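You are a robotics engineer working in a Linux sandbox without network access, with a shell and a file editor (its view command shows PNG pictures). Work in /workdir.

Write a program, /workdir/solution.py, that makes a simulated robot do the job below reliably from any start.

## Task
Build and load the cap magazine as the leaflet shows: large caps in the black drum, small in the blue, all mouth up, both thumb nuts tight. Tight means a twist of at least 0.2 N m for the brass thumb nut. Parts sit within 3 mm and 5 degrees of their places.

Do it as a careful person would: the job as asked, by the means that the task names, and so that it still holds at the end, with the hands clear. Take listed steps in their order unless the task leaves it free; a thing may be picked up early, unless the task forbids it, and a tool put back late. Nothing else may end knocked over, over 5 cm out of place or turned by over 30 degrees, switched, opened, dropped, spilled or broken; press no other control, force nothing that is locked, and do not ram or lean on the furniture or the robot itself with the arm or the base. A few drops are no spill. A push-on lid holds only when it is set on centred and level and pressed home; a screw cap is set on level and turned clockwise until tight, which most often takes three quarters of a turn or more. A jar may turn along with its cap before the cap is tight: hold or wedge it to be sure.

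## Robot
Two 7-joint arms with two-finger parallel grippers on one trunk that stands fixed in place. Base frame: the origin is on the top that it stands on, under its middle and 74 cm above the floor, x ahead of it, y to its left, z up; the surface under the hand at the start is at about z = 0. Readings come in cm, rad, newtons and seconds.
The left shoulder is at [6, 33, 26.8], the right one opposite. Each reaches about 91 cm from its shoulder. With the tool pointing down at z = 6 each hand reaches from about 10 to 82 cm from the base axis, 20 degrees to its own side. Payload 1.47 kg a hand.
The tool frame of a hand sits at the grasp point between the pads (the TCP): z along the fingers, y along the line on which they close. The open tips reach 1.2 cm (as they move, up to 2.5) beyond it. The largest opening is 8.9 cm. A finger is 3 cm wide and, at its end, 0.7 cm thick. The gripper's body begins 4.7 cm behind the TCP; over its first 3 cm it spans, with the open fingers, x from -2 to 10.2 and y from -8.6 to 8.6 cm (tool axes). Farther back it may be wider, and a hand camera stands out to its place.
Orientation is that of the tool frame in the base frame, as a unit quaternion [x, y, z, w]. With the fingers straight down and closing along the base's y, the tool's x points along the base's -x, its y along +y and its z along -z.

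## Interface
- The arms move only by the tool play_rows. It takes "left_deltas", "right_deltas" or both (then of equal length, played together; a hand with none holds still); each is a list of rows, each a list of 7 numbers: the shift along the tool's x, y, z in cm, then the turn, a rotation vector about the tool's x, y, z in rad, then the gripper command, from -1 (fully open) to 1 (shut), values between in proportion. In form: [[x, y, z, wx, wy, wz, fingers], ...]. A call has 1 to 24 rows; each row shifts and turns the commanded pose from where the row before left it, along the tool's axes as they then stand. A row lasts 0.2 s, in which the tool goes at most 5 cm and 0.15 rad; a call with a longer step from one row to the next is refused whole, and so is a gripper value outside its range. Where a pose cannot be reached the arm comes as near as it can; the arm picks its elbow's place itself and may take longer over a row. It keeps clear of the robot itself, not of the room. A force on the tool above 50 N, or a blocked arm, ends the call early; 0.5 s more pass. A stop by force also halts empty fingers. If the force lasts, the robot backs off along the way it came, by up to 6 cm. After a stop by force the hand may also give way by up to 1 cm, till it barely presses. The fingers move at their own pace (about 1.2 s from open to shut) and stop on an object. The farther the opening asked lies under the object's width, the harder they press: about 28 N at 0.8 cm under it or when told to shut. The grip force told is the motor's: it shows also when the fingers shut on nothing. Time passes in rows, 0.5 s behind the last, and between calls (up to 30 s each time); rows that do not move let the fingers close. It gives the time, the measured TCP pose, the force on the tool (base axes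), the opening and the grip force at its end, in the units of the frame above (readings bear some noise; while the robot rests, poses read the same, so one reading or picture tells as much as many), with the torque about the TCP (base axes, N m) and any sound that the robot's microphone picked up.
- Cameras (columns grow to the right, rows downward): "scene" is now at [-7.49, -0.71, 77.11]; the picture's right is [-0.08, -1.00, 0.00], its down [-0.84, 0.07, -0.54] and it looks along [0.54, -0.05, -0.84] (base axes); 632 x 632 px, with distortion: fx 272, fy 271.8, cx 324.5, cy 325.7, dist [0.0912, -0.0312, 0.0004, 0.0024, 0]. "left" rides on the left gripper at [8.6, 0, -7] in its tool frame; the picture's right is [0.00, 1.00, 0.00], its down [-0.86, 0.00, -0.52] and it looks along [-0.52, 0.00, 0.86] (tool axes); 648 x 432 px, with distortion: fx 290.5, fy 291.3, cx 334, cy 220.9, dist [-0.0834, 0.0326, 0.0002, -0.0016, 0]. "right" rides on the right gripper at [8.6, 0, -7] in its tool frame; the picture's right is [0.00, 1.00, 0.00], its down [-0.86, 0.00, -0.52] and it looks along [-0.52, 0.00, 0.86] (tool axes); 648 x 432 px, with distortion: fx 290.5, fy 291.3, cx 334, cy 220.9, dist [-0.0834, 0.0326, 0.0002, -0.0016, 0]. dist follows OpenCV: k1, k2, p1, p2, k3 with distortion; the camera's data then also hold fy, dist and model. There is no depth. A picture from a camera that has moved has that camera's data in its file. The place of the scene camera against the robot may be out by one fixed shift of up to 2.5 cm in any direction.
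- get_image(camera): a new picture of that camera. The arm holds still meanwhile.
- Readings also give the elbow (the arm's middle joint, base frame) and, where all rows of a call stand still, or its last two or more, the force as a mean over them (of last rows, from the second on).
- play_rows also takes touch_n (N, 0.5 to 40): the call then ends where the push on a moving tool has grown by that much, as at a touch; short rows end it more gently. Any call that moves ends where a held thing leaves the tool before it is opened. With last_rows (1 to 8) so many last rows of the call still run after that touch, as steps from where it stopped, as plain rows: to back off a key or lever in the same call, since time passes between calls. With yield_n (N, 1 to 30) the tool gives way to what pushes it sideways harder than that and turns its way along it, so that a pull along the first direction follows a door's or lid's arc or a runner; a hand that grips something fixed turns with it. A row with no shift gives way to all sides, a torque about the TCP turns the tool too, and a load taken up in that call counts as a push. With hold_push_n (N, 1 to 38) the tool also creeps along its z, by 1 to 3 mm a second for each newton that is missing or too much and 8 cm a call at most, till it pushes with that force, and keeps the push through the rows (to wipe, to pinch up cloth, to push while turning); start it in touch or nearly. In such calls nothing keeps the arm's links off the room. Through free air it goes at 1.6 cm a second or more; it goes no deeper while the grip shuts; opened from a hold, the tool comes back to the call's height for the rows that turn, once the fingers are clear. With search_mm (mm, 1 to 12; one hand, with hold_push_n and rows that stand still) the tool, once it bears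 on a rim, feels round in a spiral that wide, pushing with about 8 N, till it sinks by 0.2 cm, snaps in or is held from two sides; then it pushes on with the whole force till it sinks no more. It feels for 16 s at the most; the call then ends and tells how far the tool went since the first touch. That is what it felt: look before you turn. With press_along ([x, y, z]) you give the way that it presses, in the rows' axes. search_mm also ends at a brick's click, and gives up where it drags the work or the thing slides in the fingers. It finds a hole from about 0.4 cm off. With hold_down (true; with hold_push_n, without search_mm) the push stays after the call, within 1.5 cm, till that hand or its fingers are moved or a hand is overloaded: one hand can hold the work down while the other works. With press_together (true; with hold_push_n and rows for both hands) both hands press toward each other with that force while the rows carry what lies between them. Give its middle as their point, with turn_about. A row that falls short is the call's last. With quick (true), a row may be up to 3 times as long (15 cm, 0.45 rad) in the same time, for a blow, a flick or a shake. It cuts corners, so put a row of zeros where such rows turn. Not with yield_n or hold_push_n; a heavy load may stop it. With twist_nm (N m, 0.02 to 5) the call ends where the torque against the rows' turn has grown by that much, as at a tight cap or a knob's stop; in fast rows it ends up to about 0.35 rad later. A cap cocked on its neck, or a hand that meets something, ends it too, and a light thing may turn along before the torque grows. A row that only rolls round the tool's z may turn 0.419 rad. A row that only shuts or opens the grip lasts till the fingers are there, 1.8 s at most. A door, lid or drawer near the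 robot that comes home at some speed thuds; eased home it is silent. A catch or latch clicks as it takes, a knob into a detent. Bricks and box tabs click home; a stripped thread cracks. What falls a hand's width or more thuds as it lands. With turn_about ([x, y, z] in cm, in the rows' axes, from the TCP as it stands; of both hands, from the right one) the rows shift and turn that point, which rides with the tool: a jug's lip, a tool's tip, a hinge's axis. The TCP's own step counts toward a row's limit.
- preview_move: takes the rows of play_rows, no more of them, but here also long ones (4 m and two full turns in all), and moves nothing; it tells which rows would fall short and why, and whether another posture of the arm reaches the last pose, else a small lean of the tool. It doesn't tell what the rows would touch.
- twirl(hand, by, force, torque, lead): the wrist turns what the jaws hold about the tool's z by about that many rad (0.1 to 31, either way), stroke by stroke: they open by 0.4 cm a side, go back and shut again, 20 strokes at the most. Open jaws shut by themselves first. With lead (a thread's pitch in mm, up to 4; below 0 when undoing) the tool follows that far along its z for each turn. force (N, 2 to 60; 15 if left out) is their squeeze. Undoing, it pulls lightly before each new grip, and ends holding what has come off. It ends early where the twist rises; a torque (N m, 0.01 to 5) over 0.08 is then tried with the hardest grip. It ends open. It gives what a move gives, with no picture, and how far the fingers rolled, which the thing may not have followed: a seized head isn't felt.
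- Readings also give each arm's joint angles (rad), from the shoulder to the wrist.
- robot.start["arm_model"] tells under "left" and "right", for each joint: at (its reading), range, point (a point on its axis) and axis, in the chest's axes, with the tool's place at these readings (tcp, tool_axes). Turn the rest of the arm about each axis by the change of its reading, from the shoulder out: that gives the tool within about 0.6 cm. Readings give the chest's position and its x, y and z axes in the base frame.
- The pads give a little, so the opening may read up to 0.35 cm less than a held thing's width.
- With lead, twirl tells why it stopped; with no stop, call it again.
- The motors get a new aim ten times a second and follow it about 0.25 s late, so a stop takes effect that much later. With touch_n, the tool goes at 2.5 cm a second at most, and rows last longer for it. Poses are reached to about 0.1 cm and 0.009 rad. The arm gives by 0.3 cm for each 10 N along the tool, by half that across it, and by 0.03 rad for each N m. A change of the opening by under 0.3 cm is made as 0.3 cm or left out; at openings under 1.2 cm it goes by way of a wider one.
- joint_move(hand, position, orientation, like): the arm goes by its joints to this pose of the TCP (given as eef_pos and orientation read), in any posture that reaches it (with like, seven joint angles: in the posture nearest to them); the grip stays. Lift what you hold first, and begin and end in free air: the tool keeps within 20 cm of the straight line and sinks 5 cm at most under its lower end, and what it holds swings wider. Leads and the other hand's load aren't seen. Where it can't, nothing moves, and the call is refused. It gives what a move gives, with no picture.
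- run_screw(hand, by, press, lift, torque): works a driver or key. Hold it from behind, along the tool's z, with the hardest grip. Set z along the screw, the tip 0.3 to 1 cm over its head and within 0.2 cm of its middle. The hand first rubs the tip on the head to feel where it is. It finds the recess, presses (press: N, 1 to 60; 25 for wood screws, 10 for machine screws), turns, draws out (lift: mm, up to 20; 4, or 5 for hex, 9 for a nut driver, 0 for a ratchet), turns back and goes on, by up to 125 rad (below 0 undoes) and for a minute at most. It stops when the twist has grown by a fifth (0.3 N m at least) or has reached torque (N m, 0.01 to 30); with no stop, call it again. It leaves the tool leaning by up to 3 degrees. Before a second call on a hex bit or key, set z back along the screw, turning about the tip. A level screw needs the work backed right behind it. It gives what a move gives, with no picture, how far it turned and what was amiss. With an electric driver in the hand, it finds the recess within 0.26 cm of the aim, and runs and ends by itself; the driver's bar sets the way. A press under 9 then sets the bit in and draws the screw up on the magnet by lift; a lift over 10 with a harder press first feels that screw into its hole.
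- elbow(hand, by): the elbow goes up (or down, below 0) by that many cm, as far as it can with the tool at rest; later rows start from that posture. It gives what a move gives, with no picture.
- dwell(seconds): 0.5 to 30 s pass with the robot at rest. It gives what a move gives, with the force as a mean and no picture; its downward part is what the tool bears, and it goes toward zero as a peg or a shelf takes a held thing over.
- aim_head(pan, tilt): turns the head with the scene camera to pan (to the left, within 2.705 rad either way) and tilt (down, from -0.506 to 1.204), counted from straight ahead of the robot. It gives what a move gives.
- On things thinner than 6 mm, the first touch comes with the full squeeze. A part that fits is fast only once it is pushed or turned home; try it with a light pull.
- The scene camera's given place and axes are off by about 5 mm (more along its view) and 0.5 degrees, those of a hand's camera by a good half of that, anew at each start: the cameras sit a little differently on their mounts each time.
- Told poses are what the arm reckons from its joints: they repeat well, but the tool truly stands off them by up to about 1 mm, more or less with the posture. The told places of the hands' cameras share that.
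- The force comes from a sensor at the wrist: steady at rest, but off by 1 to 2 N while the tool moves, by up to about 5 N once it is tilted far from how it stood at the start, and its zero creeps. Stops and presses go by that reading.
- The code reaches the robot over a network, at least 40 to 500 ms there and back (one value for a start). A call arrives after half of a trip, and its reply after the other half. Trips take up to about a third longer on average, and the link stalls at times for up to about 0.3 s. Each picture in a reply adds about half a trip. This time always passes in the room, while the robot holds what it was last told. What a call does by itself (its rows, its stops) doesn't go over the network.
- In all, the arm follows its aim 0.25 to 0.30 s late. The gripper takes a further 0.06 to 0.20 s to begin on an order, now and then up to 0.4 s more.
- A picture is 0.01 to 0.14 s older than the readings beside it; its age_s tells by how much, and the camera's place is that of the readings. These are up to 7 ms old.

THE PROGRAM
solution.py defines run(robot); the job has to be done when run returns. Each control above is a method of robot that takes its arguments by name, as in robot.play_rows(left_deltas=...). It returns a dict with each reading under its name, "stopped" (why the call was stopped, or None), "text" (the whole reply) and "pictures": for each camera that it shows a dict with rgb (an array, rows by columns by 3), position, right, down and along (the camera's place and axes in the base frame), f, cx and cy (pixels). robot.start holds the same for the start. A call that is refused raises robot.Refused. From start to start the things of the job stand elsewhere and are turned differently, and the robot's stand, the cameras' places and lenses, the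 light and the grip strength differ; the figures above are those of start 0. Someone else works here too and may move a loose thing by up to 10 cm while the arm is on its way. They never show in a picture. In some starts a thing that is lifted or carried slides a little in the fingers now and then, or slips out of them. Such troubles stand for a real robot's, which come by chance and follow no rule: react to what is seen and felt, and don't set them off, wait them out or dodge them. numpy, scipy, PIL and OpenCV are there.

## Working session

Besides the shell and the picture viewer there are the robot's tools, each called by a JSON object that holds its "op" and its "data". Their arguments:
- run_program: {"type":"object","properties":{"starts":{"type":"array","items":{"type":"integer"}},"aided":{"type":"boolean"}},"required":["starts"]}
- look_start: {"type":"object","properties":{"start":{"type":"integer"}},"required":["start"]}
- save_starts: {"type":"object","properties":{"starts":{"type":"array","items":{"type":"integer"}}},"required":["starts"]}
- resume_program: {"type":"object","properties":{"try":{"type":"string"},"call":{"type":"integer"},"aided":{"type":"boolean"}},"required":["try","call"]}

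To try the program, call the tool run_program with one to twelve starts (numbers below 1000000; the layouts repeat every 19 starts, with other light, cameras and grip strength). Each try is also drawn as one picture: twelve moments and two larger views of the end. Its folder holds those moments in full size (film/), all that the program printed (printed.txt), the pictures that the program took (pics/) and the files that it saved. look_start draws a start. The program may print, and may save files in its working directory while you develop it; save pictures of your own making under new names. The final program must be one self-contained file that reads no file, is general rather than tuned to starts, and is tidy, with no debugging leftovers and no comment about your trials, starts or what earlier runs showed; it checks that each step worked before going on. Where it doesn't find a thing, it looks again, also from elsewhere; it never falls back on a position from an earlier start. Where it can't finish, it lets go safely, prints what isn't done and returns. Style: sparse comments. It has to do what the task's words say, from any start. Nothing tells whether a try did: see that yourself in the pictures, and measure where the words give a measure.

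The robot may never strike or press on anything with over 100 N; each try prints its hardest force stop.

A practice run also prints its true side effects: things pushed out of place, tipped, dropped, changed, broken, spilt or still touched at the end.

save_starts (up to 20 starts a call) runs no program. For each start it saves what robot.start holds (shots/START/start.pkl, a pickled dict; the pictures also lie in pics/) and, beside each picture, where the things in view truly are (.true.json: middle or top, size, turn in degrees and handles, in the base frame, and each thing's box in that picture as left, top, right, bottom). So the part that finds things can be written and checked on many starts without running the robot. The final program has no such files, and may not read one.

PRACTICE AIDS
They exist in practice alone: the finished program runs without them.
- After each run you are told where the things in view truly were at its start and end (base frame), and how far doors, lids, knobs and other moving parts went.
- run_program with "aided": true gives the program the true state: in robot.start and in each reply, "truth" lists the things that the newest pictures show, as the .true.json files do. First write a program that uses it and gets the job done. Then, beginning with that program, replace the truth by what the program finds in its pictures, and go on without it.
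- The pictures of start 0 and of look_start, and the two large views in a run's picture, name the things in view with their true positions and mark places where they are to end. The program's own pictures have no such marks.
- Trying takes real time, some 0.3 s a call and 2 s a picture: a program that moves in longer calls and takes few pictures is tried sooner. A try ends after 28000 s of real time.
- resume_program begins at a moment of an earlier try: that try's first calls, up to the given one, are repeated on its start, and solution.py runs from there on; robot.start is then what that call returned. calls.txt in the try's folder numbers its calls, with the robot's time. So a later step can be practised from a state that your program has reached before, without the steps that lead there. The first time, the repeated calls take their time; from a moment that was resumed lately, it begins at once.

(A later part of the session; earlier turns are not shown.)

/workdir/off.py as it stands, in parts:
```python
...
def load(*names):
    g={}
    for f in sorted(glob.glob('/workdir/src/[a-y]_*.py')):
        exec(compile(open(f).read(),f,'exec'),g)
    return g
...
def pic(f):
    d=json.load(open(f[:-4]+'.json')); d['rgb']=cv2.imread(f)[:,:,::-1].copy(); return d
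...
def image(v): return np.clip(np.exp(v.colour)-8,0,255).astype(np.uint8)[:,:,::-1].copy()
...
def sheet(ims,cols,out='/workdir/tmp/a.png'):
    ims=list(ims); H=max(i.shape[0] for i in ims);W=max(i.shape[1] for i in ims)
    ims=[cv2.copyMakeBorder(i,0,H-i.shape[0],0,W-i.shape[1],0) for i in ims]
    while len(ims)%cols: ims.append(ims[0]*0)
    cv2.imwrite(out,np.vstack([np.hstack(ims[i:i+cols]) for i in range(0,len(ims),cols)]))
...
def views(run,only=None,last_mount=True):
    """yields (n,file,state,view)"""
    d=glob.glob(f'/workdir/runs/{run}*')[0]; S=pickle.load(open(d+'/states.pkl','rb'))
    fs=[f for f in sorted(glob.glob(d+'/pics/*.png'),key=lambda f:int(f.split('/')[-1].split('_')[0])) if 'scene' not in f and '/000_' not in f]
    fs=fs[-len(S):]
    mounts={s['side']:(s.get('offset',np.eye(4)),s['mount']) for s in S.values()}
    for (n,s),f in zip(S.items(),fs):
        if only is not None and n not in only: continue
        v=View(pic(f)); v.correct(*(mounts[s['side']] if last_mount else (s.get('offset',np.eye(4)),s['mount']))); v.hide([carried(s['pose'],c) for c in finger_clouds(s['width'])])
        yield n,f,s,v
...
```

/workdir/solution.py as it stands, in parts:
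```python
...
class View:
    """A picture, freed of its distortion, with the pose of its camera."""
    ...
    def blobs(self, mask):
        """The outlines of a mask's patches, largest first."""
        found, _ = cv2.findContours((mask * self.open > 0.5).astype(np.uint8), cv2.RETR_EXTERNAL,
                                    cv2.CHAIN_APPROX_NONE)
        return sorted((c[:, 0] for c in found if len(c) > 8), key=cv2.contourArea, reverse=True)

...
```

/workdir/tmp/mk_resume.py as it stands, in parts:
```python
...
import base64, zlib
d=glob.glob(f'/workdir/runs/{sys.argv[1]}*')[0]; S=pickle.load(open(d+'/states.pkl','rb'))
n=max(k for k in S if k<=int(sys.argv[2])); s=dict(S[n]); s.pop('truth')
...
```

{"op": "run_program", "data": {"starts": [1000,1001,1002,1003,1004,1005,1006,1007,1008,1009,1010,1011]}}

```text
start 1000: the program ran to its end; ended at 1217 s after 460 calls; force stops 0; side effects: none; picture: runs/040_start1000/film.png
truly, at the start (base frame, cm): black drum middle [18.6, 2.7, 1.3], turned -165.0 degrees; large weld cap middle [36.5, 17.0, 1.0], turned 145.0 degrees; large weld cap middle [33.9, 20.4, 1.0], turned -92.0 degrees; large weld cap middle [41.4, 14.0, 1.0], turned -40.0 degrees; large weld cap middle [0.5, 12.3, 1.0], turned -100.0 degrees; large weld cap middle [6.7, 10.6, 1.0], turned 108.0 degrees; large weld cap middle [24.2, 29.9, 1.0], turned -32.0 degrees; blue drum middle [36.3, -22.0, 1.3], turned -83.0 degrees; small weld cap middle [19.3, -9.6, 0.8], turned -67.0 degrees; small weld cap middle [17.9, -13.5, 0.8], turned 100.0 degrees; small weld cap middle [45.5, -25.2, 0.8], turned -6.0 degrees; small weld cap middle [2.6, -24.5, 0.8], turned 125.0 degrees; clear cover middle [42.9, -0.5, 1.6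], turned -97.0 degrees; brass thumb nut middle [12.6, -7.7, 0.9], turned -63.0 degrees; brass thumb nut middle [35.1, -33.8, 0.9], turned 121.0 degrees; leaflet middle [61.3, -12.7, 13.3], turned -90.0 degrees
truly, at the end (base frame, cm): black drum middle [30.0, 2.6, 2.7], turned -149.0 degrees; large weld cap middle [33.1, 0.9, 2.7], turned 142.0 degrees; large weld cap middle [26.9, 0.7, 2.7], turned -101.0 degrees; large weld cap middle [30.1, -1.0, 2.7], turned -37.0 degrees; large weld cap middle [29.9, 6.2, 2.7], turned -15.0 degrees; large weld cap middle [26.8, 4.4, 2.7], turned 74.0 degrees; large weld cap middle [33.1, 4.4, 2.7], turned -15.0 degrees; blue drum middle [30.0, -8.6, 2.7], turned -30.0 degrees; small weld cap middle [26.8, -6.8, 2.7], turned -79.0 degrees; small weld cap middle [30.0, -5.0, 2.7], turned 105.0 degrees; small weld cap middle [33.1, -6.8, 2.7], turned 122.0 degrees; small weld cap middle [33.1, -10.4, 2.7], turned -10.0 degrees; clear cover middle [30.0, -3.0, 5.6], turned -90.0 degrees; brass thumb nut middle [30.0, -8.6, 5.5], turned -113.0 degrees; brass thumb nut middle [30.0, 2.6, 5.5], turned 158.0 degrees
The magazine is built and loaded, and both thumb nuts are tight.

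start 1001: the program ran to its end; ended at 916 s after 375 calls; force stops 0; side effects: none; picture: runs/040_start1001/film.png
truly, at the start (base frame, cm): black drum middle [71.5, -15.4, 1.3], turned -26.0 degrees; large weld cap middle [75.5, 21.6, 1.0], turned 26.0 degrees; large weld cap middle [81.7, -0.9, 1.0], turned 142.0 degrees; large weld cap middle [83.3, 20.4, 1.0], turned -82.0 degrees; large weld cap middle [62.4, 12.9, 1.0], turned -169.0 degrees; large weld cap middle [71.5, -0.7, 1.0], turned -151.0 degrees; large weld cap middle [61.2, 20.0, 1.0], turned -9.0 degrees; blue drum middle [29.0, 24.9, 1.3], turned -88.0 degrees; small weld cap middle [45.0, 10.6, 0.8], turned 56.0 degrees; small weld cap middle [41.1, 10.8, 0.8], turned -49.0 degrees; small weld cap middle [62.0, 7.1, 0.8], turned -126.0 degrees; small weld cap middle [36.4, -16.2, 0.8], turned 11.0 degrees; small weld cap middle [45.1, 16.0, 0.8], turned -175.0 degrees; clear cover middle [52.2, -16.4, 1.6], turned 178.0 degrees; brass thumb nut middle [67.6, 18.8, 0.9], turned 22.0 degrees; brass thumb nut middle [49.5, 8.3, 0.9], turned -73.0 degrees
truly, at the end (base frame, cm): black drum middle [57.6, 0.0, 2.7], turned 0.0 degrees; large weld cap middle [59.4, -3.1, 2.7], turned -5.0 degrees; large weld cap middle [61.2, 0.0, 2.7], turned -177.0 degrees; large weld cap middle [59.4, 3.1, 2.7], turned -61.0 degrees; large weld cap middle [54.0, 0.0, 2.7], turned 180.0 degrees; large weld cap middle [55.8, -3.1, 2.7], turned 133.0 degrees; large weld cap middle [55.8, 3.1, 2.7], turned 3.0 degrees; blue drum middle [46.4, 0.0, 2.7], turned -120.0 degrees; small weld cap middle [50.0, 0.0, 2.7], turned 31.0 degrees; small weld cap middle [44.6, 3.1, 2.7],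 turned 91.0 degrees; small weld cap middle [44.6, -3.1, 2.7], turned -59.0 degrees; small weld cap middle [42.8, 0.0, 2.7], turned -19.0 degrees; small weld cap middle [48.2, 3.1, 2.7], turned 31.0 degrees; small weld cap middle [48.2, -3.2, 2.7], turned 174.0 degrees; clear cover middle [52.0, 0.0, 5.6], turned 180.0 degrees; brass thumb nut middle [46.4, 0.0, 5.5], turned -29.0 degrees
The magazine is built and loaded, and both thumb nuts are tight.

start 1002: the program ran to its end; ended at 709 s after 303 calls; force stops 0; side effects: none; picture: runs/040_start1002/film.png
truly, at the start (base frame, cm): black drum middle [51.1, 15.8, 1.3], turned 174.0 degrees; large weld cap middle [16.4, 20.1, 1.0], turned 65.0 degrees; large weld cap middle [21.0, 10.3, 1.0], turned -106.0 degrees; large weld cap middle [26.8, 24.4, 1.0], turned 175.0 degrees; large weld cap middle [45.1, 7.5, 1.0], turned 101.0 degrees; large weld cap middle [19.6, -5.7, 1.0], turned 49.0 degrees; large weld cap middle [20.0, 3.6, 1.0], turned 71.0 degrees; blue drum middle [46.6, -29.0, 1.3], turned -23.0 degrees; small weld cap middle [35.8, -28.0, 0.8], turned 76.0 degrees; small weld cap middle [11.9, -15.4, 0.8], turned -158.0 degrees; small weld cap middle [30.4, -39.0, 0.8], turned 50.0 degrees; small weld cap middle [41.0, -41.6, 0.8], turned 151.0 degrees; small weld cap middle [21.7, -23.8, 0.8], turned -144.0 degrees; clear cover middle [49.4, -7.0, 1.6], turned -95.0 degrees; brass thumb nut middle [40.3, 10.3, 0.9], turned -152.0 degrees; brass thumb nut middle [25.6, -16.2, 0.9], turned -159.0 degrees
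truly, at the end (base frame, cm): black drum middle [35.0, -2.4, 2.7], turned 149.0 degrees; large weld cap middle [35.1, 1.2, 2.7], turned 24.0 degrees; large weld cap middle [38.1, -0.6, 2.7], turned -122.0 degrees; large weld cap middle [31.9, -0.5, 2.7], turned 143.0 degrees; large weld cap middle [38.1, -4.2, 2.7], turned 105.0 degrees; large weld cap middle [34.9, -6.0, 2.7], turned 21.0 degrees; large weld cap middle [31.9, -4.1, 2.7], turned 47.0 degrees; blue drum middle [35.0, -13.6, 2.7], turned 32.0 degrees; small weld cap middle [38.1, -11.7, 2.7], turned 107.0 degrees; small weld cap middle [38.2, -15.3, 2.7], turned -95.0 degrees; small weld cap middle [34.9, -10.0, 2.7], turned 28.0 degrees; small weld cap middle [35.1, -17.2, 2.7], turned -163.0 degrees; clear cover middle [35.0, -8.1, 5.6], turned -90.0 degrees; brass thumb nut middle [35.0, -13.6, 5.5], turned 171.0 degrees; brass thumb nut middle [35.0, -2.4, 5.5], turned -169.0 degrees
The magazine is built and loaded, and both thumb nuts are tight.

start 1003: the program ran to its end; ended at 840 s after 328 calls; force stops 0; side effects: none; picture: runs/040_start1003/film.png
truly, at the start (base frame, cm): black drum middle [45.1, 22.5, 1.3], turned 141.0 degrees; large weld cap middle [29.2, 32.1, 1.0], turned 118.0 degrees; large weld cap middle [22.8, 7.1, 1.0], turned -164.0 degrees; large weld cap middle [15.7, 28.5, 1.0], turned -122.0 degrees; large weld cap middle [5.8, 12.2, 1.0], turned -101.0 degrees; large weld cap middle [18.3, 4.0, 1.0], turned 95.0 degrees; large weld cap middle [10.6, -3.6, 1.0], turned 159.0 degrees; blue drum middle [46.1, -32.2, 1.3], turned -157.0 degrees; small weld cap middle [11.4, -15.6, 0.8], turned 89.0 degrees; small weld cap middle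 [35.8, -19.1, 0.8], turned -72.0 degrees; small weld cap middle [10.1, -25.0, 0.8], turned -92.0 degrees; small weld cap middle [36.8, -34.0, 0.8], turned 152.0 degrees; small weld cap middle [16.5, -25.9, 0.8], turned 84.0 degrees; small weld cap middle [15.5, -16.9, 0.8], turned -109.0 degrees; clear cover middle [43.9, -4.3, 1.6], turned -76.0 degrees; brass thumb nut middle [21.0, -13.0, 0.9], turned -31.0 degrees
truly, at the end (base frame, cm): black drum middle [30.0, 2.6, 2.7], turned 151.0 degrees; large weld cap middle [33.2, 0.8, 2.7], turned 76.0 degrees; large weld cap middle [29.9, 6.2, 2.7], turned -103.0 degrees; large weld cap middle [26.9, 4.4, 2.7], turned -135.0 degrees; large weld cap middle [33.1, 4.4, 2.7], turned -60.0 degrees; large weld cap middle [30.1, -0.9, 2.7], turned 112.0 degrees; large weld cap middle [26.9, 0.8, 2.7], turned 172.0 degrees; blue drum middle [30.0, -8.6, 2.7], turned -90.0 degrees; small weld cap middle [33.2, -10.4, 2.7], turned 163.0 degrees; small weld cap middle [30.0, -5.0, 2.7], turned -61.0 degrees; small weld cap middle [30.0, -12.2, 2.7], turned 102.0 degrees; small weld cap middle [33.2, -6.7, 2.7], turned -162.0 degrees; small weld cap middle [26.9, -10.4, 2.7], turned 104.0 degrees; small weld cap middle [26.9, -6.8, 2.7], turned -141.0 degrees; clear cover middle [30.0, -2.9, 5.6], turned -90.0 degrees; brass thumb nut middle [30.0, 2.6, 5.5], turned -51.0 degrees
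The magazine is built and loaded, and both thumb nuts are tight.

start 1004: the program ran to its end; ended at 913 s after 326 calls; force stops 0; side effects: none; picture: runs/040_start1004/film.png
truly, at the start (base frame, cm): black drum middle [42.7, 29.3, 1.3], turned -30.0 degrees; large weld cap middle [10.8, 22.3, 1.0], turned -140.0 degrees; large weld cap middle [44.7, 43.5, 1.0], turned 116.0 degrees; large weld cap middle [34.7, 45.0, 1.0], turned 121.0 degrees; large weld cap middle [23.4, 10.4, 1.0], turned 12.0 degrees; large weld cap middle [28.3, 46.9, 1.0], turned 100.0 degrees; blue drum middle [46.8, -16.8, 1.3], turned 30.0 degrees; small weld cap middle [41.6, -5.9, 0.8], turned -105.0 degrees; small weld cap middle [20.9, -25.0, 0.8], turned 0.0 degrees; small weld cap middle [35.2, -9.2, 0.8], turned -119.0 degrees; small weld cap middle [9.9, -17.7, 0.8], turned 124.0 degrees; small weld cap middle [17.8, 0.8, 0.8], turned -19.0 degrees; small weld cap middle [20.3, -13.5, 0.8], turned 161.0 degrees; clear cover middle [50.1, 4.4, 1.6], turned -88.0 degrees; brass thumb nut middle [11.7, 5.1, 0.9], turned 133.0 degrees; brass thumb nut middle [16.6, 5.3, 0.9], turned 88.0 degrees
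truly, at the end (base frame, cm): black drum middle [35.0, 12.6, 2.7], turned -30.0 degrees; large weld cap middle [35.0, 16.2, 2.7], turned -144.0 degrees; large weld cap middle [38.1, 10.7, 2.7], turned 75.0 degrees; large weld cap middle [31.9, 10.7, 2.7], turned 60.0 degrees; large weld cap middle [31.9, 14.4, 2.7], turned 19.0 degrees; large weld cap middle [35.0, 8.9, 2.7], turned 23.0 degrees; large weld cap middle [38.1, 14.4, 2.7], turned 39.0 degrees; blue drum middle [35.0, 1.4, 2.7], turned 30.0 degrees; small weld cap middle [34.9, -2.2, 2.7], turned -121.0 degrees; small weld cap middle [38.1, -0.4, 2.7], turned 91.0 degrees; small weld cap middle [38.1, 3.1, 2.7], turned -105.0 degrees; small weld cap middle [31.9, -0.5, 2.7], turned 112.0 degrees; small weld cap middle [35.0, 4.9, 2.7], turned 1.0 degrees; small weld cap middle [31.9, 3.2, 2.7], turned 144.0 degrees; clear cover middle [34.9, 7.0, 5.6], turned -90.0 degrees; brass thumb nut middle [35.0, 1.4, 5.5], turned 142.0 degrees
The magazine is built and loaded, and both thumb nuts are tight.

start 1005: the program ran to its end; ended at 782 s after 300 calls; force stops 0; side effects: none; picture: runs/040_start1005/film.png
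truly, at the start (base frame, cm): black drum middle [40.1, 6.7, 1.3], turned 85.0 degrees; large weld cap middle [53.0, 7.4, 1.0], turned -39.0 degrees; large weld cap middle [19.8, -3.9, 1.0], turned 32.0 degrees; large weld cap middle [21.5, 14.4, 1.0], turned 1.0 degrees; large weld cap middle [23.0, 19.3, 1.0], turned -174.0 degrees; large weld cap middle [20.1, 9.0, 1.0], turned -61.0 degrees; large weld cap middle [23.3, -21.1, 1.0], turned -61.0 degrees; blue drum middle [46.8, -41.9, 1.3], turned 40.0 degrees; small weld cap middle [31.7, -26.7, 0.8], turned -162.0 degrees; small weld cap middle [27.2, -19.8, 0.8], turned -59.0 degrees; small weld cap middle [24.5, -14.7, 0.8], turned 149.0 degrees; clear cover middle [48.3, -12.0, 1.6], turned -91.0 degrees; brass thumb nut middle [26.3, -4.4, 0.9], turned 131.0 degrees; brass thumb nut middle [47.8, -30.7, 0.9], turned -113.0 degrees; large cap holder middle [28.5, 9.5, 0.8], turned -90.0 degrees; small cap holder middle [28.5, -35.5, 0.7], turned -90.0 degrees
truly, at the end (base frame, cm): black drum middle [35.0, -7.4, 2.7], turned 90.0 degrees; large weld cap middle [31.9, -9.2, 2.7], turned -20.0 degrees; large weld cap middle [38.1, -9.1, 2.7], turned 3.0 degrees; large weld cap middle [31.9, -5.6, 2.7], turned -27.0 degrees; large weld cap middle [35.0, -3.8, 2.7], turned 136.0 degrees; large weld cap middle [38.1, -5.6, 2.7], turned -74.0 degrees; large weld cap middle [34.9, -11.0, 2.7], turned -45.0 degrees; blue drum middle [35.0, -18.6, 2.7], turned 90.0 degrees; small weld cap middle [35.0, -22.2, 2.7], turned -161.0 degrees; small weld cap middle [31.8, -16.8, 2.7], turned -60.0 degrees; small weld cap middle [38.1, -16.7, 2.7], turned 135.0 degrees; small weld cap middle [34.9, -15.0, 2.7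], turned -107.0 degrees; small weld cap middle [38.1, -20.4, 2.7], turned -121.0 degrees; clear cover middle [35.0, -13.0, 5.6], turned -90.0 degrees; brass thumb nut middle [35.0, -7.4, 5.5], turned 68.0 degrees; brass thumb nut middle [35.0, -18.6, 5.5], turned -104.0 degrees
The magazine is built and loaded, and both thumb nuts are tight.

start 1006: the program ran to its end; ended at 767 s after 321 calls; force stops 0; side effects: none; picture: runs/040_start1006/film.png
truly, at the start (base frame, cm): black drum middle [42.2, 2.3, 1.3], turned -100.0 degrees; large weld cap middle [22.6, -15.5, 1.0], turned -4.0 degrees; large weld cap middle [19.0, -24.1, 1.0], turned 27.0 degrees; large weld cap middle [13.4, 3.9, 1.0], turned 17.0 degrees; large weld cap middle [14.3, -8.3, 1.0], turned -115.0 degrees; large weld cap middle [6.7, -12.3, 1.0], turned -167.0 degrees; large weld cap middle [36.3, -6.5, 1.0], turned 114.0 degrees; blue drum middle [45.6, -45.8, 1.3], turned -131.0 degrees; small weld cap middle [22.4, -26.4, 0.8], turned 115.0 degrees; small weld cap middle [25.5, -22.5, 0.8], turned -135.0 degrees; small weld cap middle [34.9, -37.6, 0.8], turned 93.0 degrees; small weld cap middle [27.8, -28.3, 0.8], turned 45.0 degrees; small weld cap middle [31.6, -54.1, 0.8], turned -94.0 degrees; clear cover middle [47.9, -19.0, 1.6], turned -96.0 degrees; brass thumb nut middle [30.4, 11.4, 0.9], turned -123.0 degrees; large cap holder middle [28.5, -0.5, 0.8], turned -90.0 degrees
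truly, at the end (base frame, cm): black drum middle [35.0, -17.4, 2.7], turned -89.0 degrees; large weld cap middle [35.1, -21.0, 2.7], turned -26.0 degrees; large weld cap middle [38.1, -15.6, 2.7], turned 13.0 degrees; large weld cap middle [31.8, -15.7, 2.7], turned -25.0 degrees; large weld cap middle [32.0, -19.3, 2.7], turned -141.0 degrees; large weld cap middle [34.9, -13.9, 2.7], turned 92.0 degrees; large weld cap middle [38.1, -19.2, 2.7], turned 104.0 degrees; blue drum middle [35.0, -28.6, 2.7], turned -90.0 degrees; small weld cap middle [38.0, -30.5, 2.7], turned -151.0 degrees; small weld cap middle [35.0, -25.1, 2.7], turned -91.0 degrees; small weld cap middle [31.9, -26.8, 2.7], turned -1.0 degrees; small weld cap middle [31.8, -30.4, 2.7], turned -16.0 degrees; small weld cap middle [34.9, -32.2, 2.7], turned 105.0 degrees; small weld cap middle [38.1, -26.8, 2.7], turned 1.0 degrees; clear cover middle [35.0, -23.0, 5.6], turned -90.0 degrees; brass thumb nut middle [35.0, -17.4, 5.5], turned -178.0 degrees
The magazine is built and loaded, and both thumb nuts are tight.

start 1007: the program ran to its end; ended at 766 s after 302 calls; force stops 0; side effects: none; picture: runs/040_start1007/film.png
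truly, at the start (base frame, cm): black drum middle [20.9, 11.2, 1.3], turned 180.0 degrees; large weld cap middle [45.6, -10.1, 1.0], turned 92.0 degrees; large weld cap middle [22.3, -18.4, 1.0], turned 61.0 degrees; large weld cap middle [41.0, -10.7, 1.0], turned 107.0 degrees; large weld cap middle [13.6, -8.8, 1.0], turned -150.0 degrees; large weld cap middle [22.8, 0.7, 1.0], turned 150.0 degrees; large weld cap middle [53.1, -11.1, 1.0], turned 135.0 degrees; blue drum middle [71.7, 5.2, 1.3], turned 169.0 degrees; small weld cap middle [65.4, -21.9, 0.8], turned 71.0 degrees; small weld cap middle [83.1, 1.7, 0.8], turned 136.0 degrees; small weld cap middle [45.0, -16.3, 0.8], turned -31.0 degrees; small weld cap middle [66.0, -15.6, 0.8], turned -120.0 degrees; small weld cap middle [81.7, -7.4, 0.8], turned 152.0 degrees; small weld cap middle [72.1, -26.7, 0.8], turned 96.0 degrees; clear cover middle [47.7, 14.0, 1.6], turned 8.0 degrees; brass thumb nut middle [36.5, -14.4, 0.9], turned -91.0 degrees
truly, at the end (base frame, cm): black drum middle [42.4, 0.0, 2.7], turned -180.0 degrees; large weld cap middle [44.2, 3.1, 2.7], turned 109.0 degrees; large weld cap middle [40.6, 3.2, 2.7], turned 48.0 degrees; large weld cap middle [44.2, -3.1, 2.7], turned 103.0 degrees; large weld cap middle [38.8, 0.1, 2.7], turned -164.0 degrees; large weld cap middle [40.6, -3.1, 2.7], turned 135.0 degrees; large weld cap middle [46.0, 0.0, 2.7], turned 150.0 degrees; blue drum middle [53.6, 0.0, 2.7], turned 121.0 degrees; small weld cap middle [51.8, -3.2, 2.7], turned 82.0 degrees; small weld cap middle [57.2, 0.0, 2.7], turned 166.0 degrees; small weld cap middle [50.0, 0.0, 2.7], turned -15.0 degrees; small weld cap middle [51.7, 3.1, 2.7], turned -105.0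 degrees; small weld cap middle [55.4, -3.1, 2.7], turned -129.0 degrees; small weld cap middle [55.3, 3.1, 2.7], turned 127.0 degrees; clear cover middle [48.0, 0.1, 5.6], turned 0.0 degrees; brass thumb nut middle [42.4, 0.0, 5.5], turned -100.0 degrees
The magazine is built and loaded, and both thumb nuts are tight.

start 1008: the program ran to its end; ended at 1142 s after 422 calls; force stops 0; side effects: none; picture: runs/040_start1008/film.png
truly, at the start (base frame, cm): black drum middle [40.3, 3.1, 1.3], turned -160.0 degrees; large weld cap middle [11.3, -13.5, 1.0], turned -154.0 degrees; large weld cap middle [37.2, 15.5, 1.0], turned 147.0 degrees; large weld cap middle [7.6, 8.4, 1.0], turned -51.0 degrees; large weld cap middle [12.5, 6.9, 1.0], turned -94.0 degrees; large weld cap middle [30.8, 0.4, 1.0], turned 36.0 degrees; large weld cap middle [26.5, -35.7, 1.0], turned 41.0 degrees; blue drum middle [46.9, -37.0, 1.3], turned -84.0 degrees; small weld cap middle [21.8, -32.8, 0.8], turned -49.0 degrees; small weld cap middle [17.5, -15.3, 0.8], turned 179.0 degrees; small weld cap middle [28.5, -31.6, 0.8], turned 154.0 degrees; small weld cap middle [39.0, -34.8, 0.8], turned 129.0 degrees; clear cover middle [44.6, -17.6, 1.6], turned -95.0 degrees; brass thumb nut middle [16.4, -11.0, 0.9], turned 1.0 degrees; small cap holder middle [22.1, -44.6, 0.7], turned -87.0 degrees; leaflet middle [64.9, -25.0, 13.3], turned -94.0 degrees
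truly, at the end (base frame, cm): black drum middle [30.0, -12.4, 2.7], turned -151.0 degrees; large weld cap middle [26.8, -14.2, 2.7], turned 172.0 degrees; large weld cap middle [33.1, -10.6, 2.7], turned 132.0 degrees; large weld cap middle [30.0, -8.8, 2.7], turned -116.0 degrees; large weld cap middle [26.9, -10.5, 2.7], turned -135.0 degrees; large weld cap middle [33.0, -14.3, 2.7], turned 14.0 degrees; large weld cap middle [29.9, -16.0, 2.7], turned 84.0 degrees; blue drum middle [30.0, -23.6, 2.7], turned -29.0 degrees; small weld cap middle [26.9, -21.8, 2.7], turned -51.0 degrees; small weld cap middle [30.0, -20.0, 2.7], turned 105.0 degrees; small weld cap middle [27.0, -25.4, 2.7], turned -90.0 degrees; small weld cap middle [30.1, -27.2, 2.7], turned 139.0 degrees; small weld cap middle [33.2, -25.3, 2.7], turned -169.0 degrees; small weld cap middle [33.1, -21.8, 2.7], turned 154.0 degrees; clear cover middle [30.0, -17.9, 5.6], turned -90.0 degrees; brass thumb nut middle [30.0, -12.4, 5.5], turned -53.0 degrees
The magazine is built and loaded, and both thumb nuts are tight.

start 1009: the program ran to its end; ended at 807 s after 334 calls; force stops 0; side effects: none; picture: runs/040_start1009/film.png
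truly, at the start (base frame, cm): black drum middle [45.6, 9.0, 1.3], turned 180.0 degrees; large weld cap middle [22.7, -5.8, 1.0], turned 1.0 degrees; large weld cap middle [45.2, 20.8, 1.0], turned 128.0 degrees; large weld cap middle [37.1, 17.0, 1.0], turned 123.0 degrees; large weld cap middle [35.7, 5.9, 1.0], turned 34.0 degrees; large weld cap middle [14.2, 15.5, 1.0], turned -175.0 degrees; large weld cap middle [14.5, -12.1, 1.0], turned -38.0 degrees; blue drum middle [43.9, -44.3, 1.3], turned 82.0 degrees; small weld cap middle [43.2, -33.1, 0.8], turned -118.0 degrees; small weld cap middle [28.3, -26.9, 0.8], turned -121.0 degrees; small weld cap middle [48.4, -29.0, 0.8], turned -54.0 degrees; clear cover middle [50.6, -11.4, 1.6], turned -102.0 degrees; brass thumb nut middle [22.0, -26.1, 0.9], turned -112.0 degrees; brass thumb nut middle [19.4, -33.3, 0.9], turned -133.0 degrees; small cap holder middle [28.5, -35.5, 0.7], turned -90.0 degrees; large cap holder middle [28.5, 9.5, 0.8], turned -90.0 degrees
truly, at the end (base frame, cm): black drum middle [35.0, -7.4, 2.7], turned 150.0 degrees; large weld cap middle [35.1, -11.0, 2.7], turned -29.0 degrees; large weld cap middle [31.9, -5.6, 2.7], turned 110.0 degrees; large weld cap middle [38.2, -5.6, 2.7], turned 103.0 degrees; large weld cap middle [38.2, -9.2, 2.7], turned 14.0 degrees; large weld cap middle [35.0, -3.8, 2.7], turned 120.0 degrees; large weld cap middle [31.9, -9.3, 2.7], turned -73.0 degrees; blue drum middle [35.0, -18.6, 2.7], turned 149.0 degrees; small weld cap middle [38.2, -20.5, 2.7], turned -91.0 degrees; small weld cap middle [35.0, -22.2, 2.7], turned -105.0 degrees; small weld cap middle [31.9, -16.8, 2.7], turned -33.0 degrees; small weld cap middle [35.1,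 -15.0, 2.7], turned -2.0 degrees; small weld cap middle [38.2, -16.9, 2.7], turned -58.0 degrees; small weld cap middle [31.9, -20.4, 2.7], turned -147.0 degrees; clear cover middle [35.0, -12.9, 5.6], turned -90.0 degrees; brass thumb nut middle [35.0, -7.4, 5.5], turned -89.0 degrees
The magazine is built and loaded, and both thumb nuts are tight.

start 1010: the program ran to its end; ended at 875 s after 307 calls; force stops 0; side effects: none; picture: runs/040_start1010/film.png
truly, at the start (base frame, cm): black drum middle [44.0, 26.0, 1.3], turned 15.0 degrees; large weld cap middle [13.8, 4.8, 1.0], turned -55.0 degrees; large weld cap middle [46.3, 38.5, 1.0], turned -27.0 degrees; large weld cap middle [19.2, 29.7, 1.0], turned 9.0 degrees; large weld cap middle [35.3, 35.6, 1.0], turned 21.0 degrees; large weld cap middle [37.1, -18.2, 1.0], turned 89.0 degrees; large weld cap middle [21.8, -19.2, 1.0], turned -159.0 degrees; blue drum middle [48.2, -15.8, 1.3], turned 1.0 degrees; small weld cap middle [46.9, -30.1, 0.8], turned 89.0 degrees; small weld cap middle [22.8, -6.2, 0.8], turned -26.0 degrees; small weld cap middle [21.3, 2.7, 0.8], turned 46.0 degrees; small weld cap middle [11.3, -23.9, 0.8], turned 12.0 degrees; small weld cap middle [39.8, -22.5, 0.8], turned 34.0 degrees; clear cover middle [47.1, 2.3, 1.6], turned -94.0 degrees; brass thumb nut middle [13.3, 0.0, 0.9], turned -3.0 degrees; brass thumb nut middle [24.4, 10.3, 0.9], turned 108.0 degrees
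truly, at the end (base frame, cm): black drum middle [35.0, 7.6, 2.7], turned -29.0 degrees; large weld cap middle [31.9, 5.8, 2.7], turned -27.0 degrees; large weld cap middle [31.9, 9.3, 2.7], turned -75.0 degrees; large weld cap middle [34.9, 11.2, 2.7], turned -23.0 degrees; large weld cap middle [38.1, 5.9, 2.7], turned -19.0 degrees; large weld cap middle [35.0, 4.0, 2.7], turned 104.0 degrees; large weld cap middle [38.1, 9.4, 2.7], turned 115.0 degrees; blue drum middle [35.0, -3.6, 2.7], turned -32.0 degrees; small weld cap middle [38.2, -1.9, 2.7], turned -8.0 degrees; small weld cap middle [34.9, -7.2, 2.7], turned 23.0 degrees; small weld cap middle [38.1, -5.5, 2.7], turned -25.0 degrees; small weld cap middle [32.0, -1.7, 2.7], turned 38.0 degrees; clear cover middle [34.9, 2.0, 5.6], turned -90.0 degrees; brass thumb nut middle [35.0, -3.6, 5.5], turned -55.0 degrees; brass thumb nut middle [35.0, 7.6, 5.5], turned 71.0 degrees
The magazine is built and loaded, and both thumb nuts are tight.

start 1011: the program ran to its end; ended at 1029 s after 383 calls; force stops 0; side effects: none; picture: runs/040_start1011/film.png
truly, at the start (base frame, cm): black drum middle [45.0, 18.3, 1.3], turned -19.0 degrees; large weld cap middle [24.9, 8.1, 1.0], turned 82.0 degrees; large weld cap middle [43.7, 27.2, 1.0], turned -145.0 degrees; large weld cap middle [17.7, 2.7, 1.0], turned 96.0 degrees; large weld cap middle [34.1, 12.0, 1.0], turned -121.0 degrees; large weld cap middle [19.8, -3.8, 1.0], turned -150.0 degrees; large weld cap middle [13.9, 3.2, 1.0], turned 95.0 degrees; blue drum middle [49.1, -24.5, 1.3], turned 65.0 degrees; small weld cap middle [24.4, -11.0, 0.8], turned 160.0 degrees; small weld cap middle [21.1, -15.4, 0.8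], turned 58.0 degrees; small weld cap middle [34.4, -37.3, 0.8], turned 61.0 degrees; small weld cap middle [28.3, -15.6, 0.8], turned 97.0 degrees; small weld cap middle [7.3, -17.4, 0.8], turned 43.0 degrees; small weld cap middle [13.2, -15.8, 0.8], turned 41.0 degrees; clear cover middle [49.9, -4.0, 1.6], turned -102.0 degrees; brass thumb nut middle [25.5, -1.4, 0.9], turned 58.0 degrees
truly, at the end (base frame, cm): black drum middle [35.0, 2.6, 2.7], turned -30.0 degrees; large weld cap middle [31.9, 0.7, 2.7], turned 71.0 degrees; large weld cap middle [31.8, 4.3, 2.7], turned -144.0 degrees; large weld cap middle [38.1, 4.4, 2.7], turned 98.0 degrees; large weld cap middle [38.1, 0.8, 2.7], turned -88.0 degrees; large weld cap middle [35.0, -1.0, 2.7], turned -164.0 degrees; large weld cap middle [35.0, 6.2, 2.7], turned 54.0 degrees; blue drum middle [35.0, -8.6, 2.7], turned 90.0 degrees; small weld cap middle [34.9, -12.2, 2.7], turned 153.0 degrees; small weld cap middle [35.0, -4.9, 2.7], turned 61.0 degrees; small weld cap middle [31.9, -6.7, 2.7], turned 106.0 degrees; small weld cap middle [31.8, -10.3, 2.7], turned 88.0 degrees; small weld cap middle [38.1, -10.4, 2.7], turned -20.0 degrees; small weld cap middle [38.1, -6.8, 2.7], turned 0.0 degrees; clear cover middle [35.0, -3.1, 5.6], turned -90.0 degrees; brass thumb nut middle [35.0, 2.6, 5.5], turned 37.0 degrees
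The magazine is built and loaded, and both thumb nuts are tight.
```

```bash
cd /workdir
cp solution.py tmp/final_v10.py; head -5 runs/040_start1000/calls.txt | cut -c1-200; grep -c . runs/040_start1000/calls.txt; grep -il "left the tool" runs/040*/calls.txt; ls runs/040_start1000/pics | tail -4; cat > tmp/endpics.py <<'E'
import sys; sys.path.insert(0,'/workdir')
from off import *
ims=[]
for d in sorted(glob.glob(f'runs/{sys.argv[1]}*')):
    fs=sorted(glob.glob(d+'/pics/*.png'),key=lambda f:int(f.split('/')[-1].split('_')[0]))
    v=View(pic(fs[-1])); im=image(v)
    b=v.blobs(cv2.morphologyEx(v.orange,cv2.MORPH_CLOSE,np.ones((25,25))))[0]
    (cx,cy),(w,h),a=cv2.minAreaRect(b.astype(np.float32))
    if w<h: w,h,a=h,w,a+90
    s=470/max(w,1); M=cv2.getRotationMatrix2D((cx,cy),a,s); M[:,2]+=(250-cx,150-cy)
    o=cv2.warpAffine(im,M,(500,300),flags=cv2.INTER_CUBIC); o=(255*(o/255)**.75).astype(np.uint8)
    cv2.putText(o,d.split('start')[1],(4,18),0,.6,(0,0,0),3); cv2.putText(o,d.split('start')[1],(4,18),0,.6,(255,255,255),1); ims.append(o)
sheet(ims,3)
E
python tmp/endpics.py 040
```

```text
1 4.1 s joint_move
2 8.0 s joint_move
3 8.5 s get_image
4 12.1 s joint_move
5 15.8 s joint_move
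460
510_right.json
510_right.png
513_right.json
513_right.png
```

View /workdir/tmp/a.png

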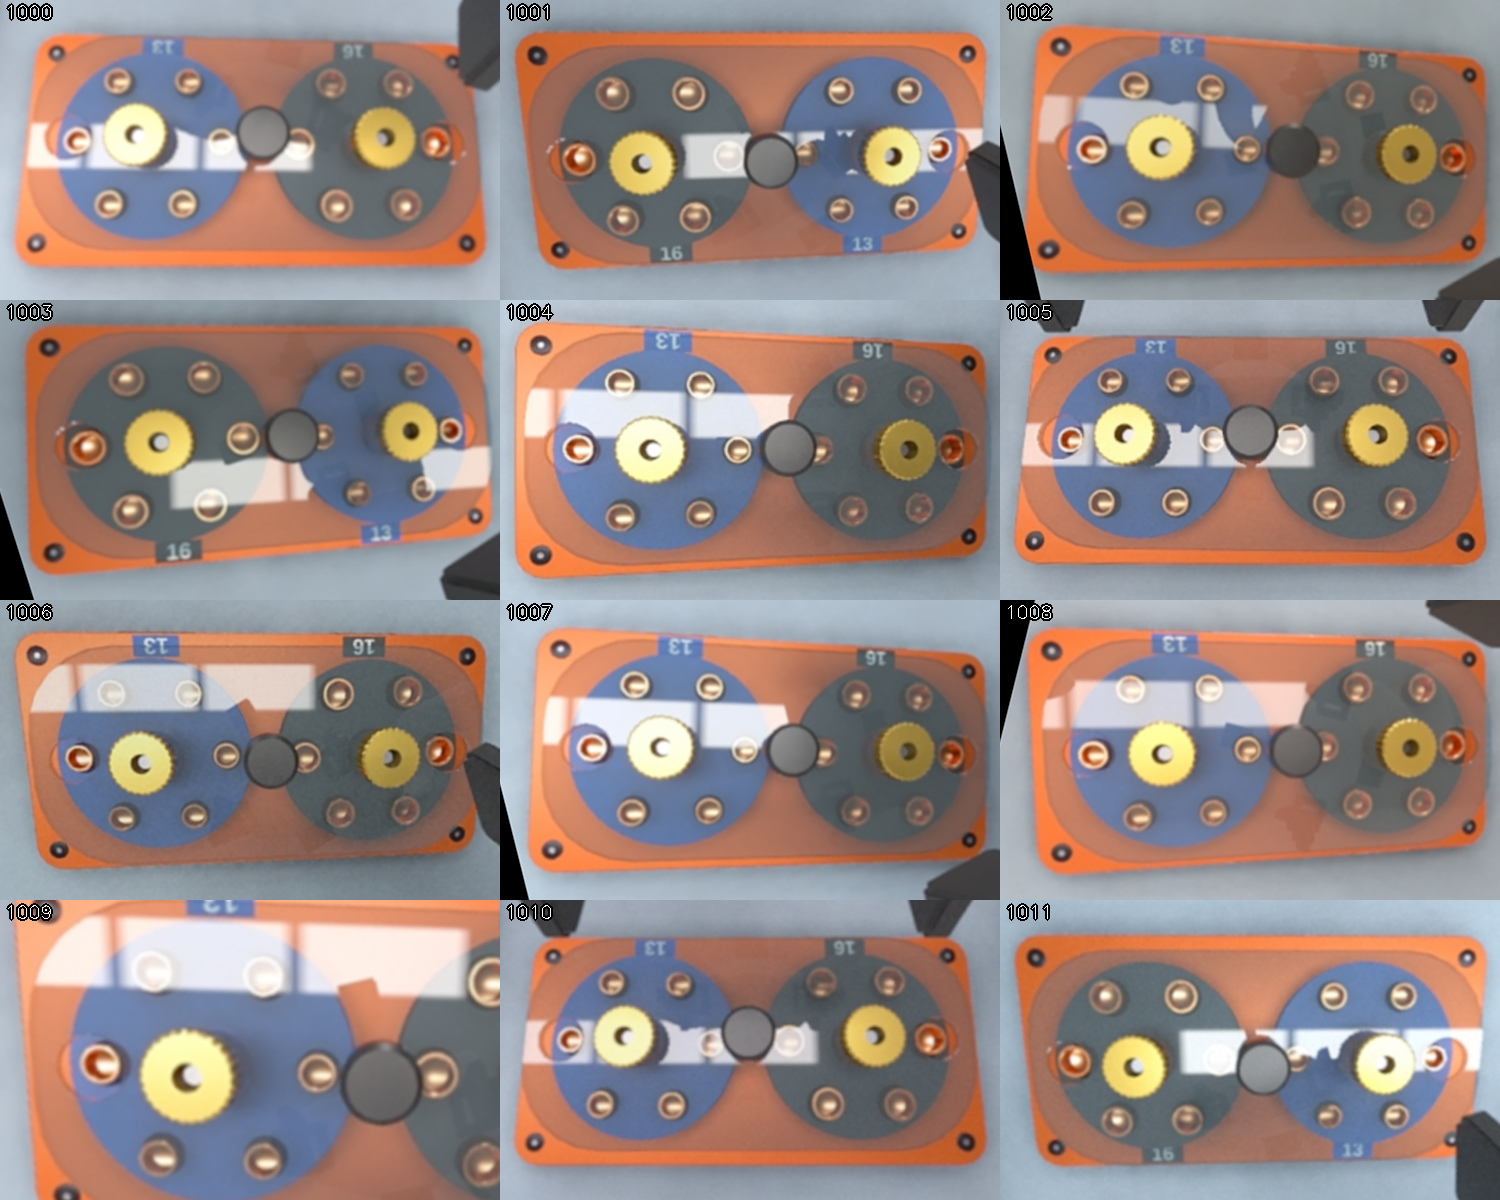

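```bash
cd /workdir && md5sum solution.py && ls runs | grep '^040' && ls runs/040_start1009 && ls runs/040_start1009/pics | tail -8 && cat tmp/endpics.py
```

```text
ecd7986101a2426efa4e190844b8d287  solution.py
040_start1000
040_start1001
040_start1002
040_start1003
040_start1004
040_start1005
040_start1006
040_start1007
040_start1008
040_start1009
040_start1010
040_start1011
calls.txt
film
film.png
pics
printed.txt
solution.py
358_left.json
358_left.png
366_left.json
366_left.png
375_left.json
375_left.png
378_left.json
378_left.png
import sys; sys.path.insert(0,'/workdir')
from off import *
ims=[]
for d in sorted(glob.glob(f'runs/{sys.argv[1]}*')):
    fs=sorted(glob.glob(d+'/pics/*.png'),key=lambda f:int(f.split('/')[-1].split('_')[0]))
    v=View(pic(fs[-1])); im=image(v)
    b=v.blobs(cv2.morphologyEx(v.orange,cv2.MORPH_CLOSE,np.ones((25,25))))[0]
    (cx,cy),(w,h),a=cv2.minAreaRect(b.astype(np.float32))
    if w<h: w,h,a=h,w,a+90
    s=470/max(w,1); M=cv2.getRotationMatrix2D((cx,cy),a,s); M[:,2]+=(250-cx,150-cy)
    o=cv2.warpAffine(im,M,(500,300),flags=cv2.INTER_CUBIC); o=(255*(o/255)**.75).astype(np.uint8)
    cv2.putText(o,d.split('start')[1],(4,18),0,.6,(0,0,0),3); cv2.putText(o,d.split('start')[1],(4,18),0,.6,(255,255,255),1); ims.append(o)
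sheet(ims,3)
```

```bash
cd /workdir && for d in runs/040_start*; do echo "== $d"; wc -l < $d/calls.txt; cat $d/printed.txt | tail -3; ls $d/pics/*.png | wc -l; done; head -20 runs/040_start1000/calls.txt
```

```text
== runs/040_start1000
460
The magazine is built and loaded, and both thumb nuts are tight.
99
== runs/040_start1001
375
The magazine is built and loaded, and both thumb nuts are tight.
84
== runs/040_start1002
303
The magazine is built and loaded, and both thumb nuts are tight.
74
== runs/040_start1003
328
The magazine is built and loaded, and both thumb nuts are tight.
75
== runs/040_start1004
326
The magazine is built and loaded, and both thumb nuts are tight.
80
== runs/040_start1005
300
The magazine is built and loaded, and both thumb nuts are tight.
71
== runs/040_start1006
321
The magazine is built and loaded, and both thumb nuts are tight.
76
== runs/040_start1007
302
The magazine is built and loaded, and both thumb nuts are tight.
72
== runs/040_start1008
422
The magazine is built and loaded, and both thumb nuts are tight.
96
== runs/040_start1009
334
The magazine is built and loaded, and both thumb nuts are tight.
78
== runs/040_start1010
307
The magazine is built and loaded, and both thumb nuts are tight.
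71
== runs/040_start1011
383
The magazine is built and loaded, and both thumb nuts are tight.
90
1 4.1 s joint_move
2 8.0 s joint_move
3 8.5 s get_image
4 12.1 s joint_move
5 15.8 s joint_move
6 16.3 s get_image
7 20.6 s joint_move
8 21.1 s get_image
9 25.4 s joint_move
10 25.9 s get_image
11 28.9 s joint_move
12 29.5 s get_image
13 36.2 s play_rows
14 40.2 s joint_move
15 43.8 s joint_move
16 44.3 s get_image
17 48.5 s joint_move
18 48.9 s get_image
19 53.2 s joint_move
20 53.7 s get_image
```

View /workdir/runs/040_start1009/film.png

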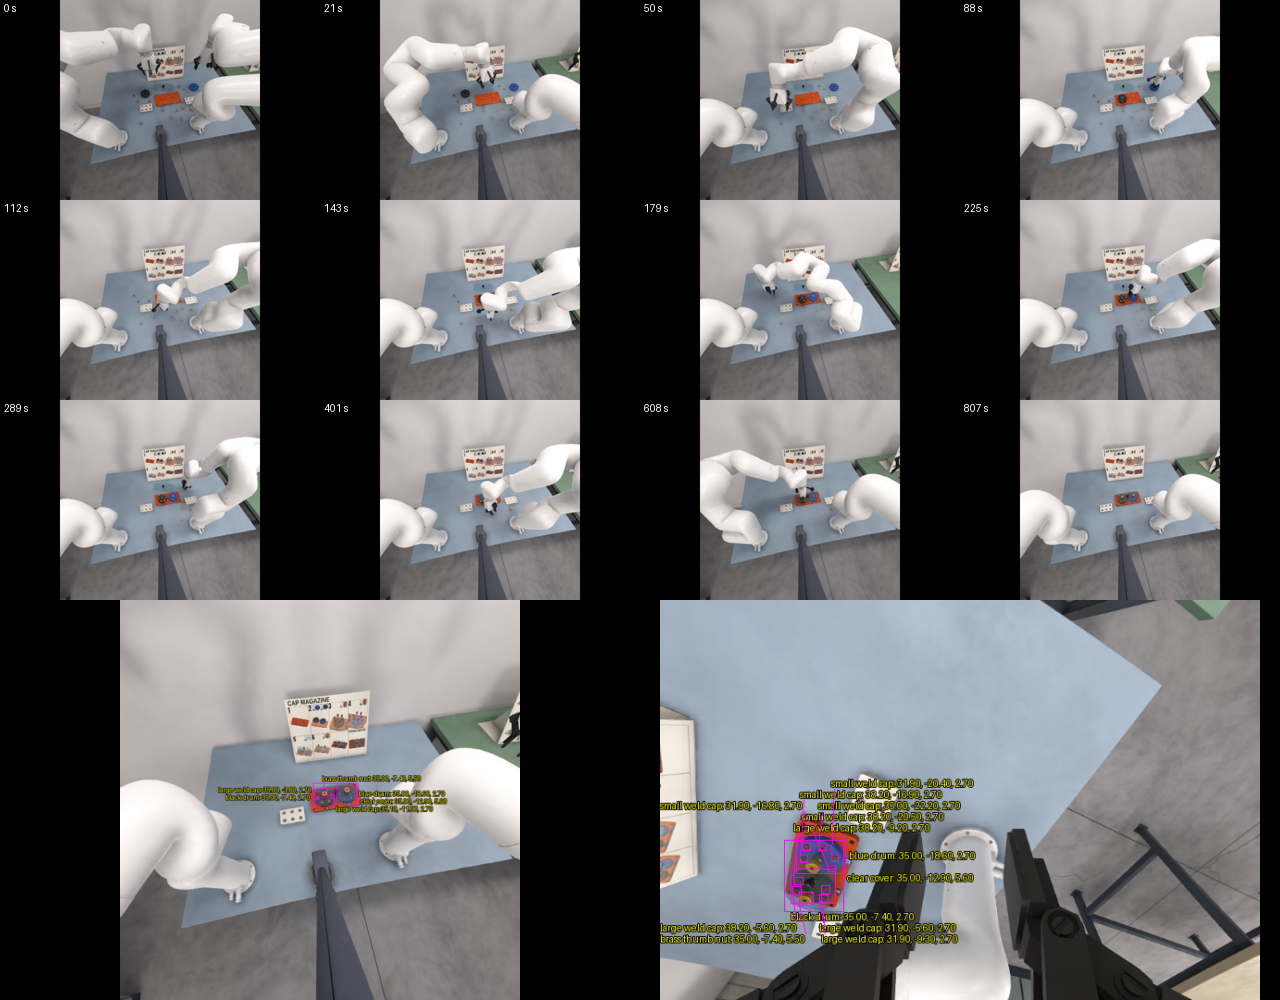

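View /workdir/runs/040_start1009/pics/378_left.png

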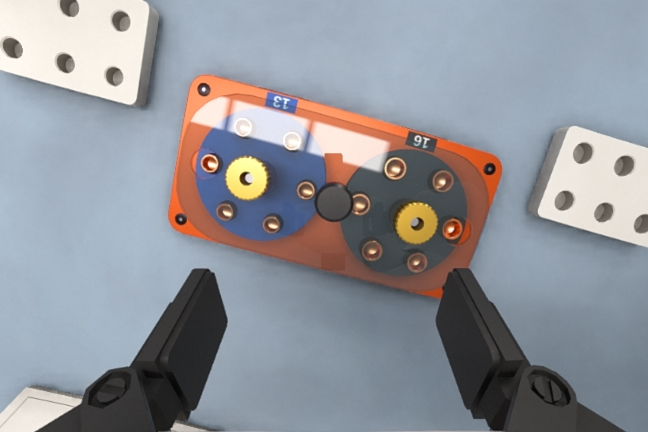

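```bash
cd /workdir && wc -l src/*.py && cat src/x_*.py src/y_*.py 2>/dev/null | head -400
```

```text
    92 src/a_geometry.py
   114 src/b_parts.py
   175 src/c_vision.py
   312 src/d_finding.py
   292 src/e_arm.py
   174 src/f_table.py
   164 src/g_moves.py
   169 src/h_survey.py
   309 src/i_handle.py
   220 src/j_job.py
   127 src/z_dev.py
  2148 total
```

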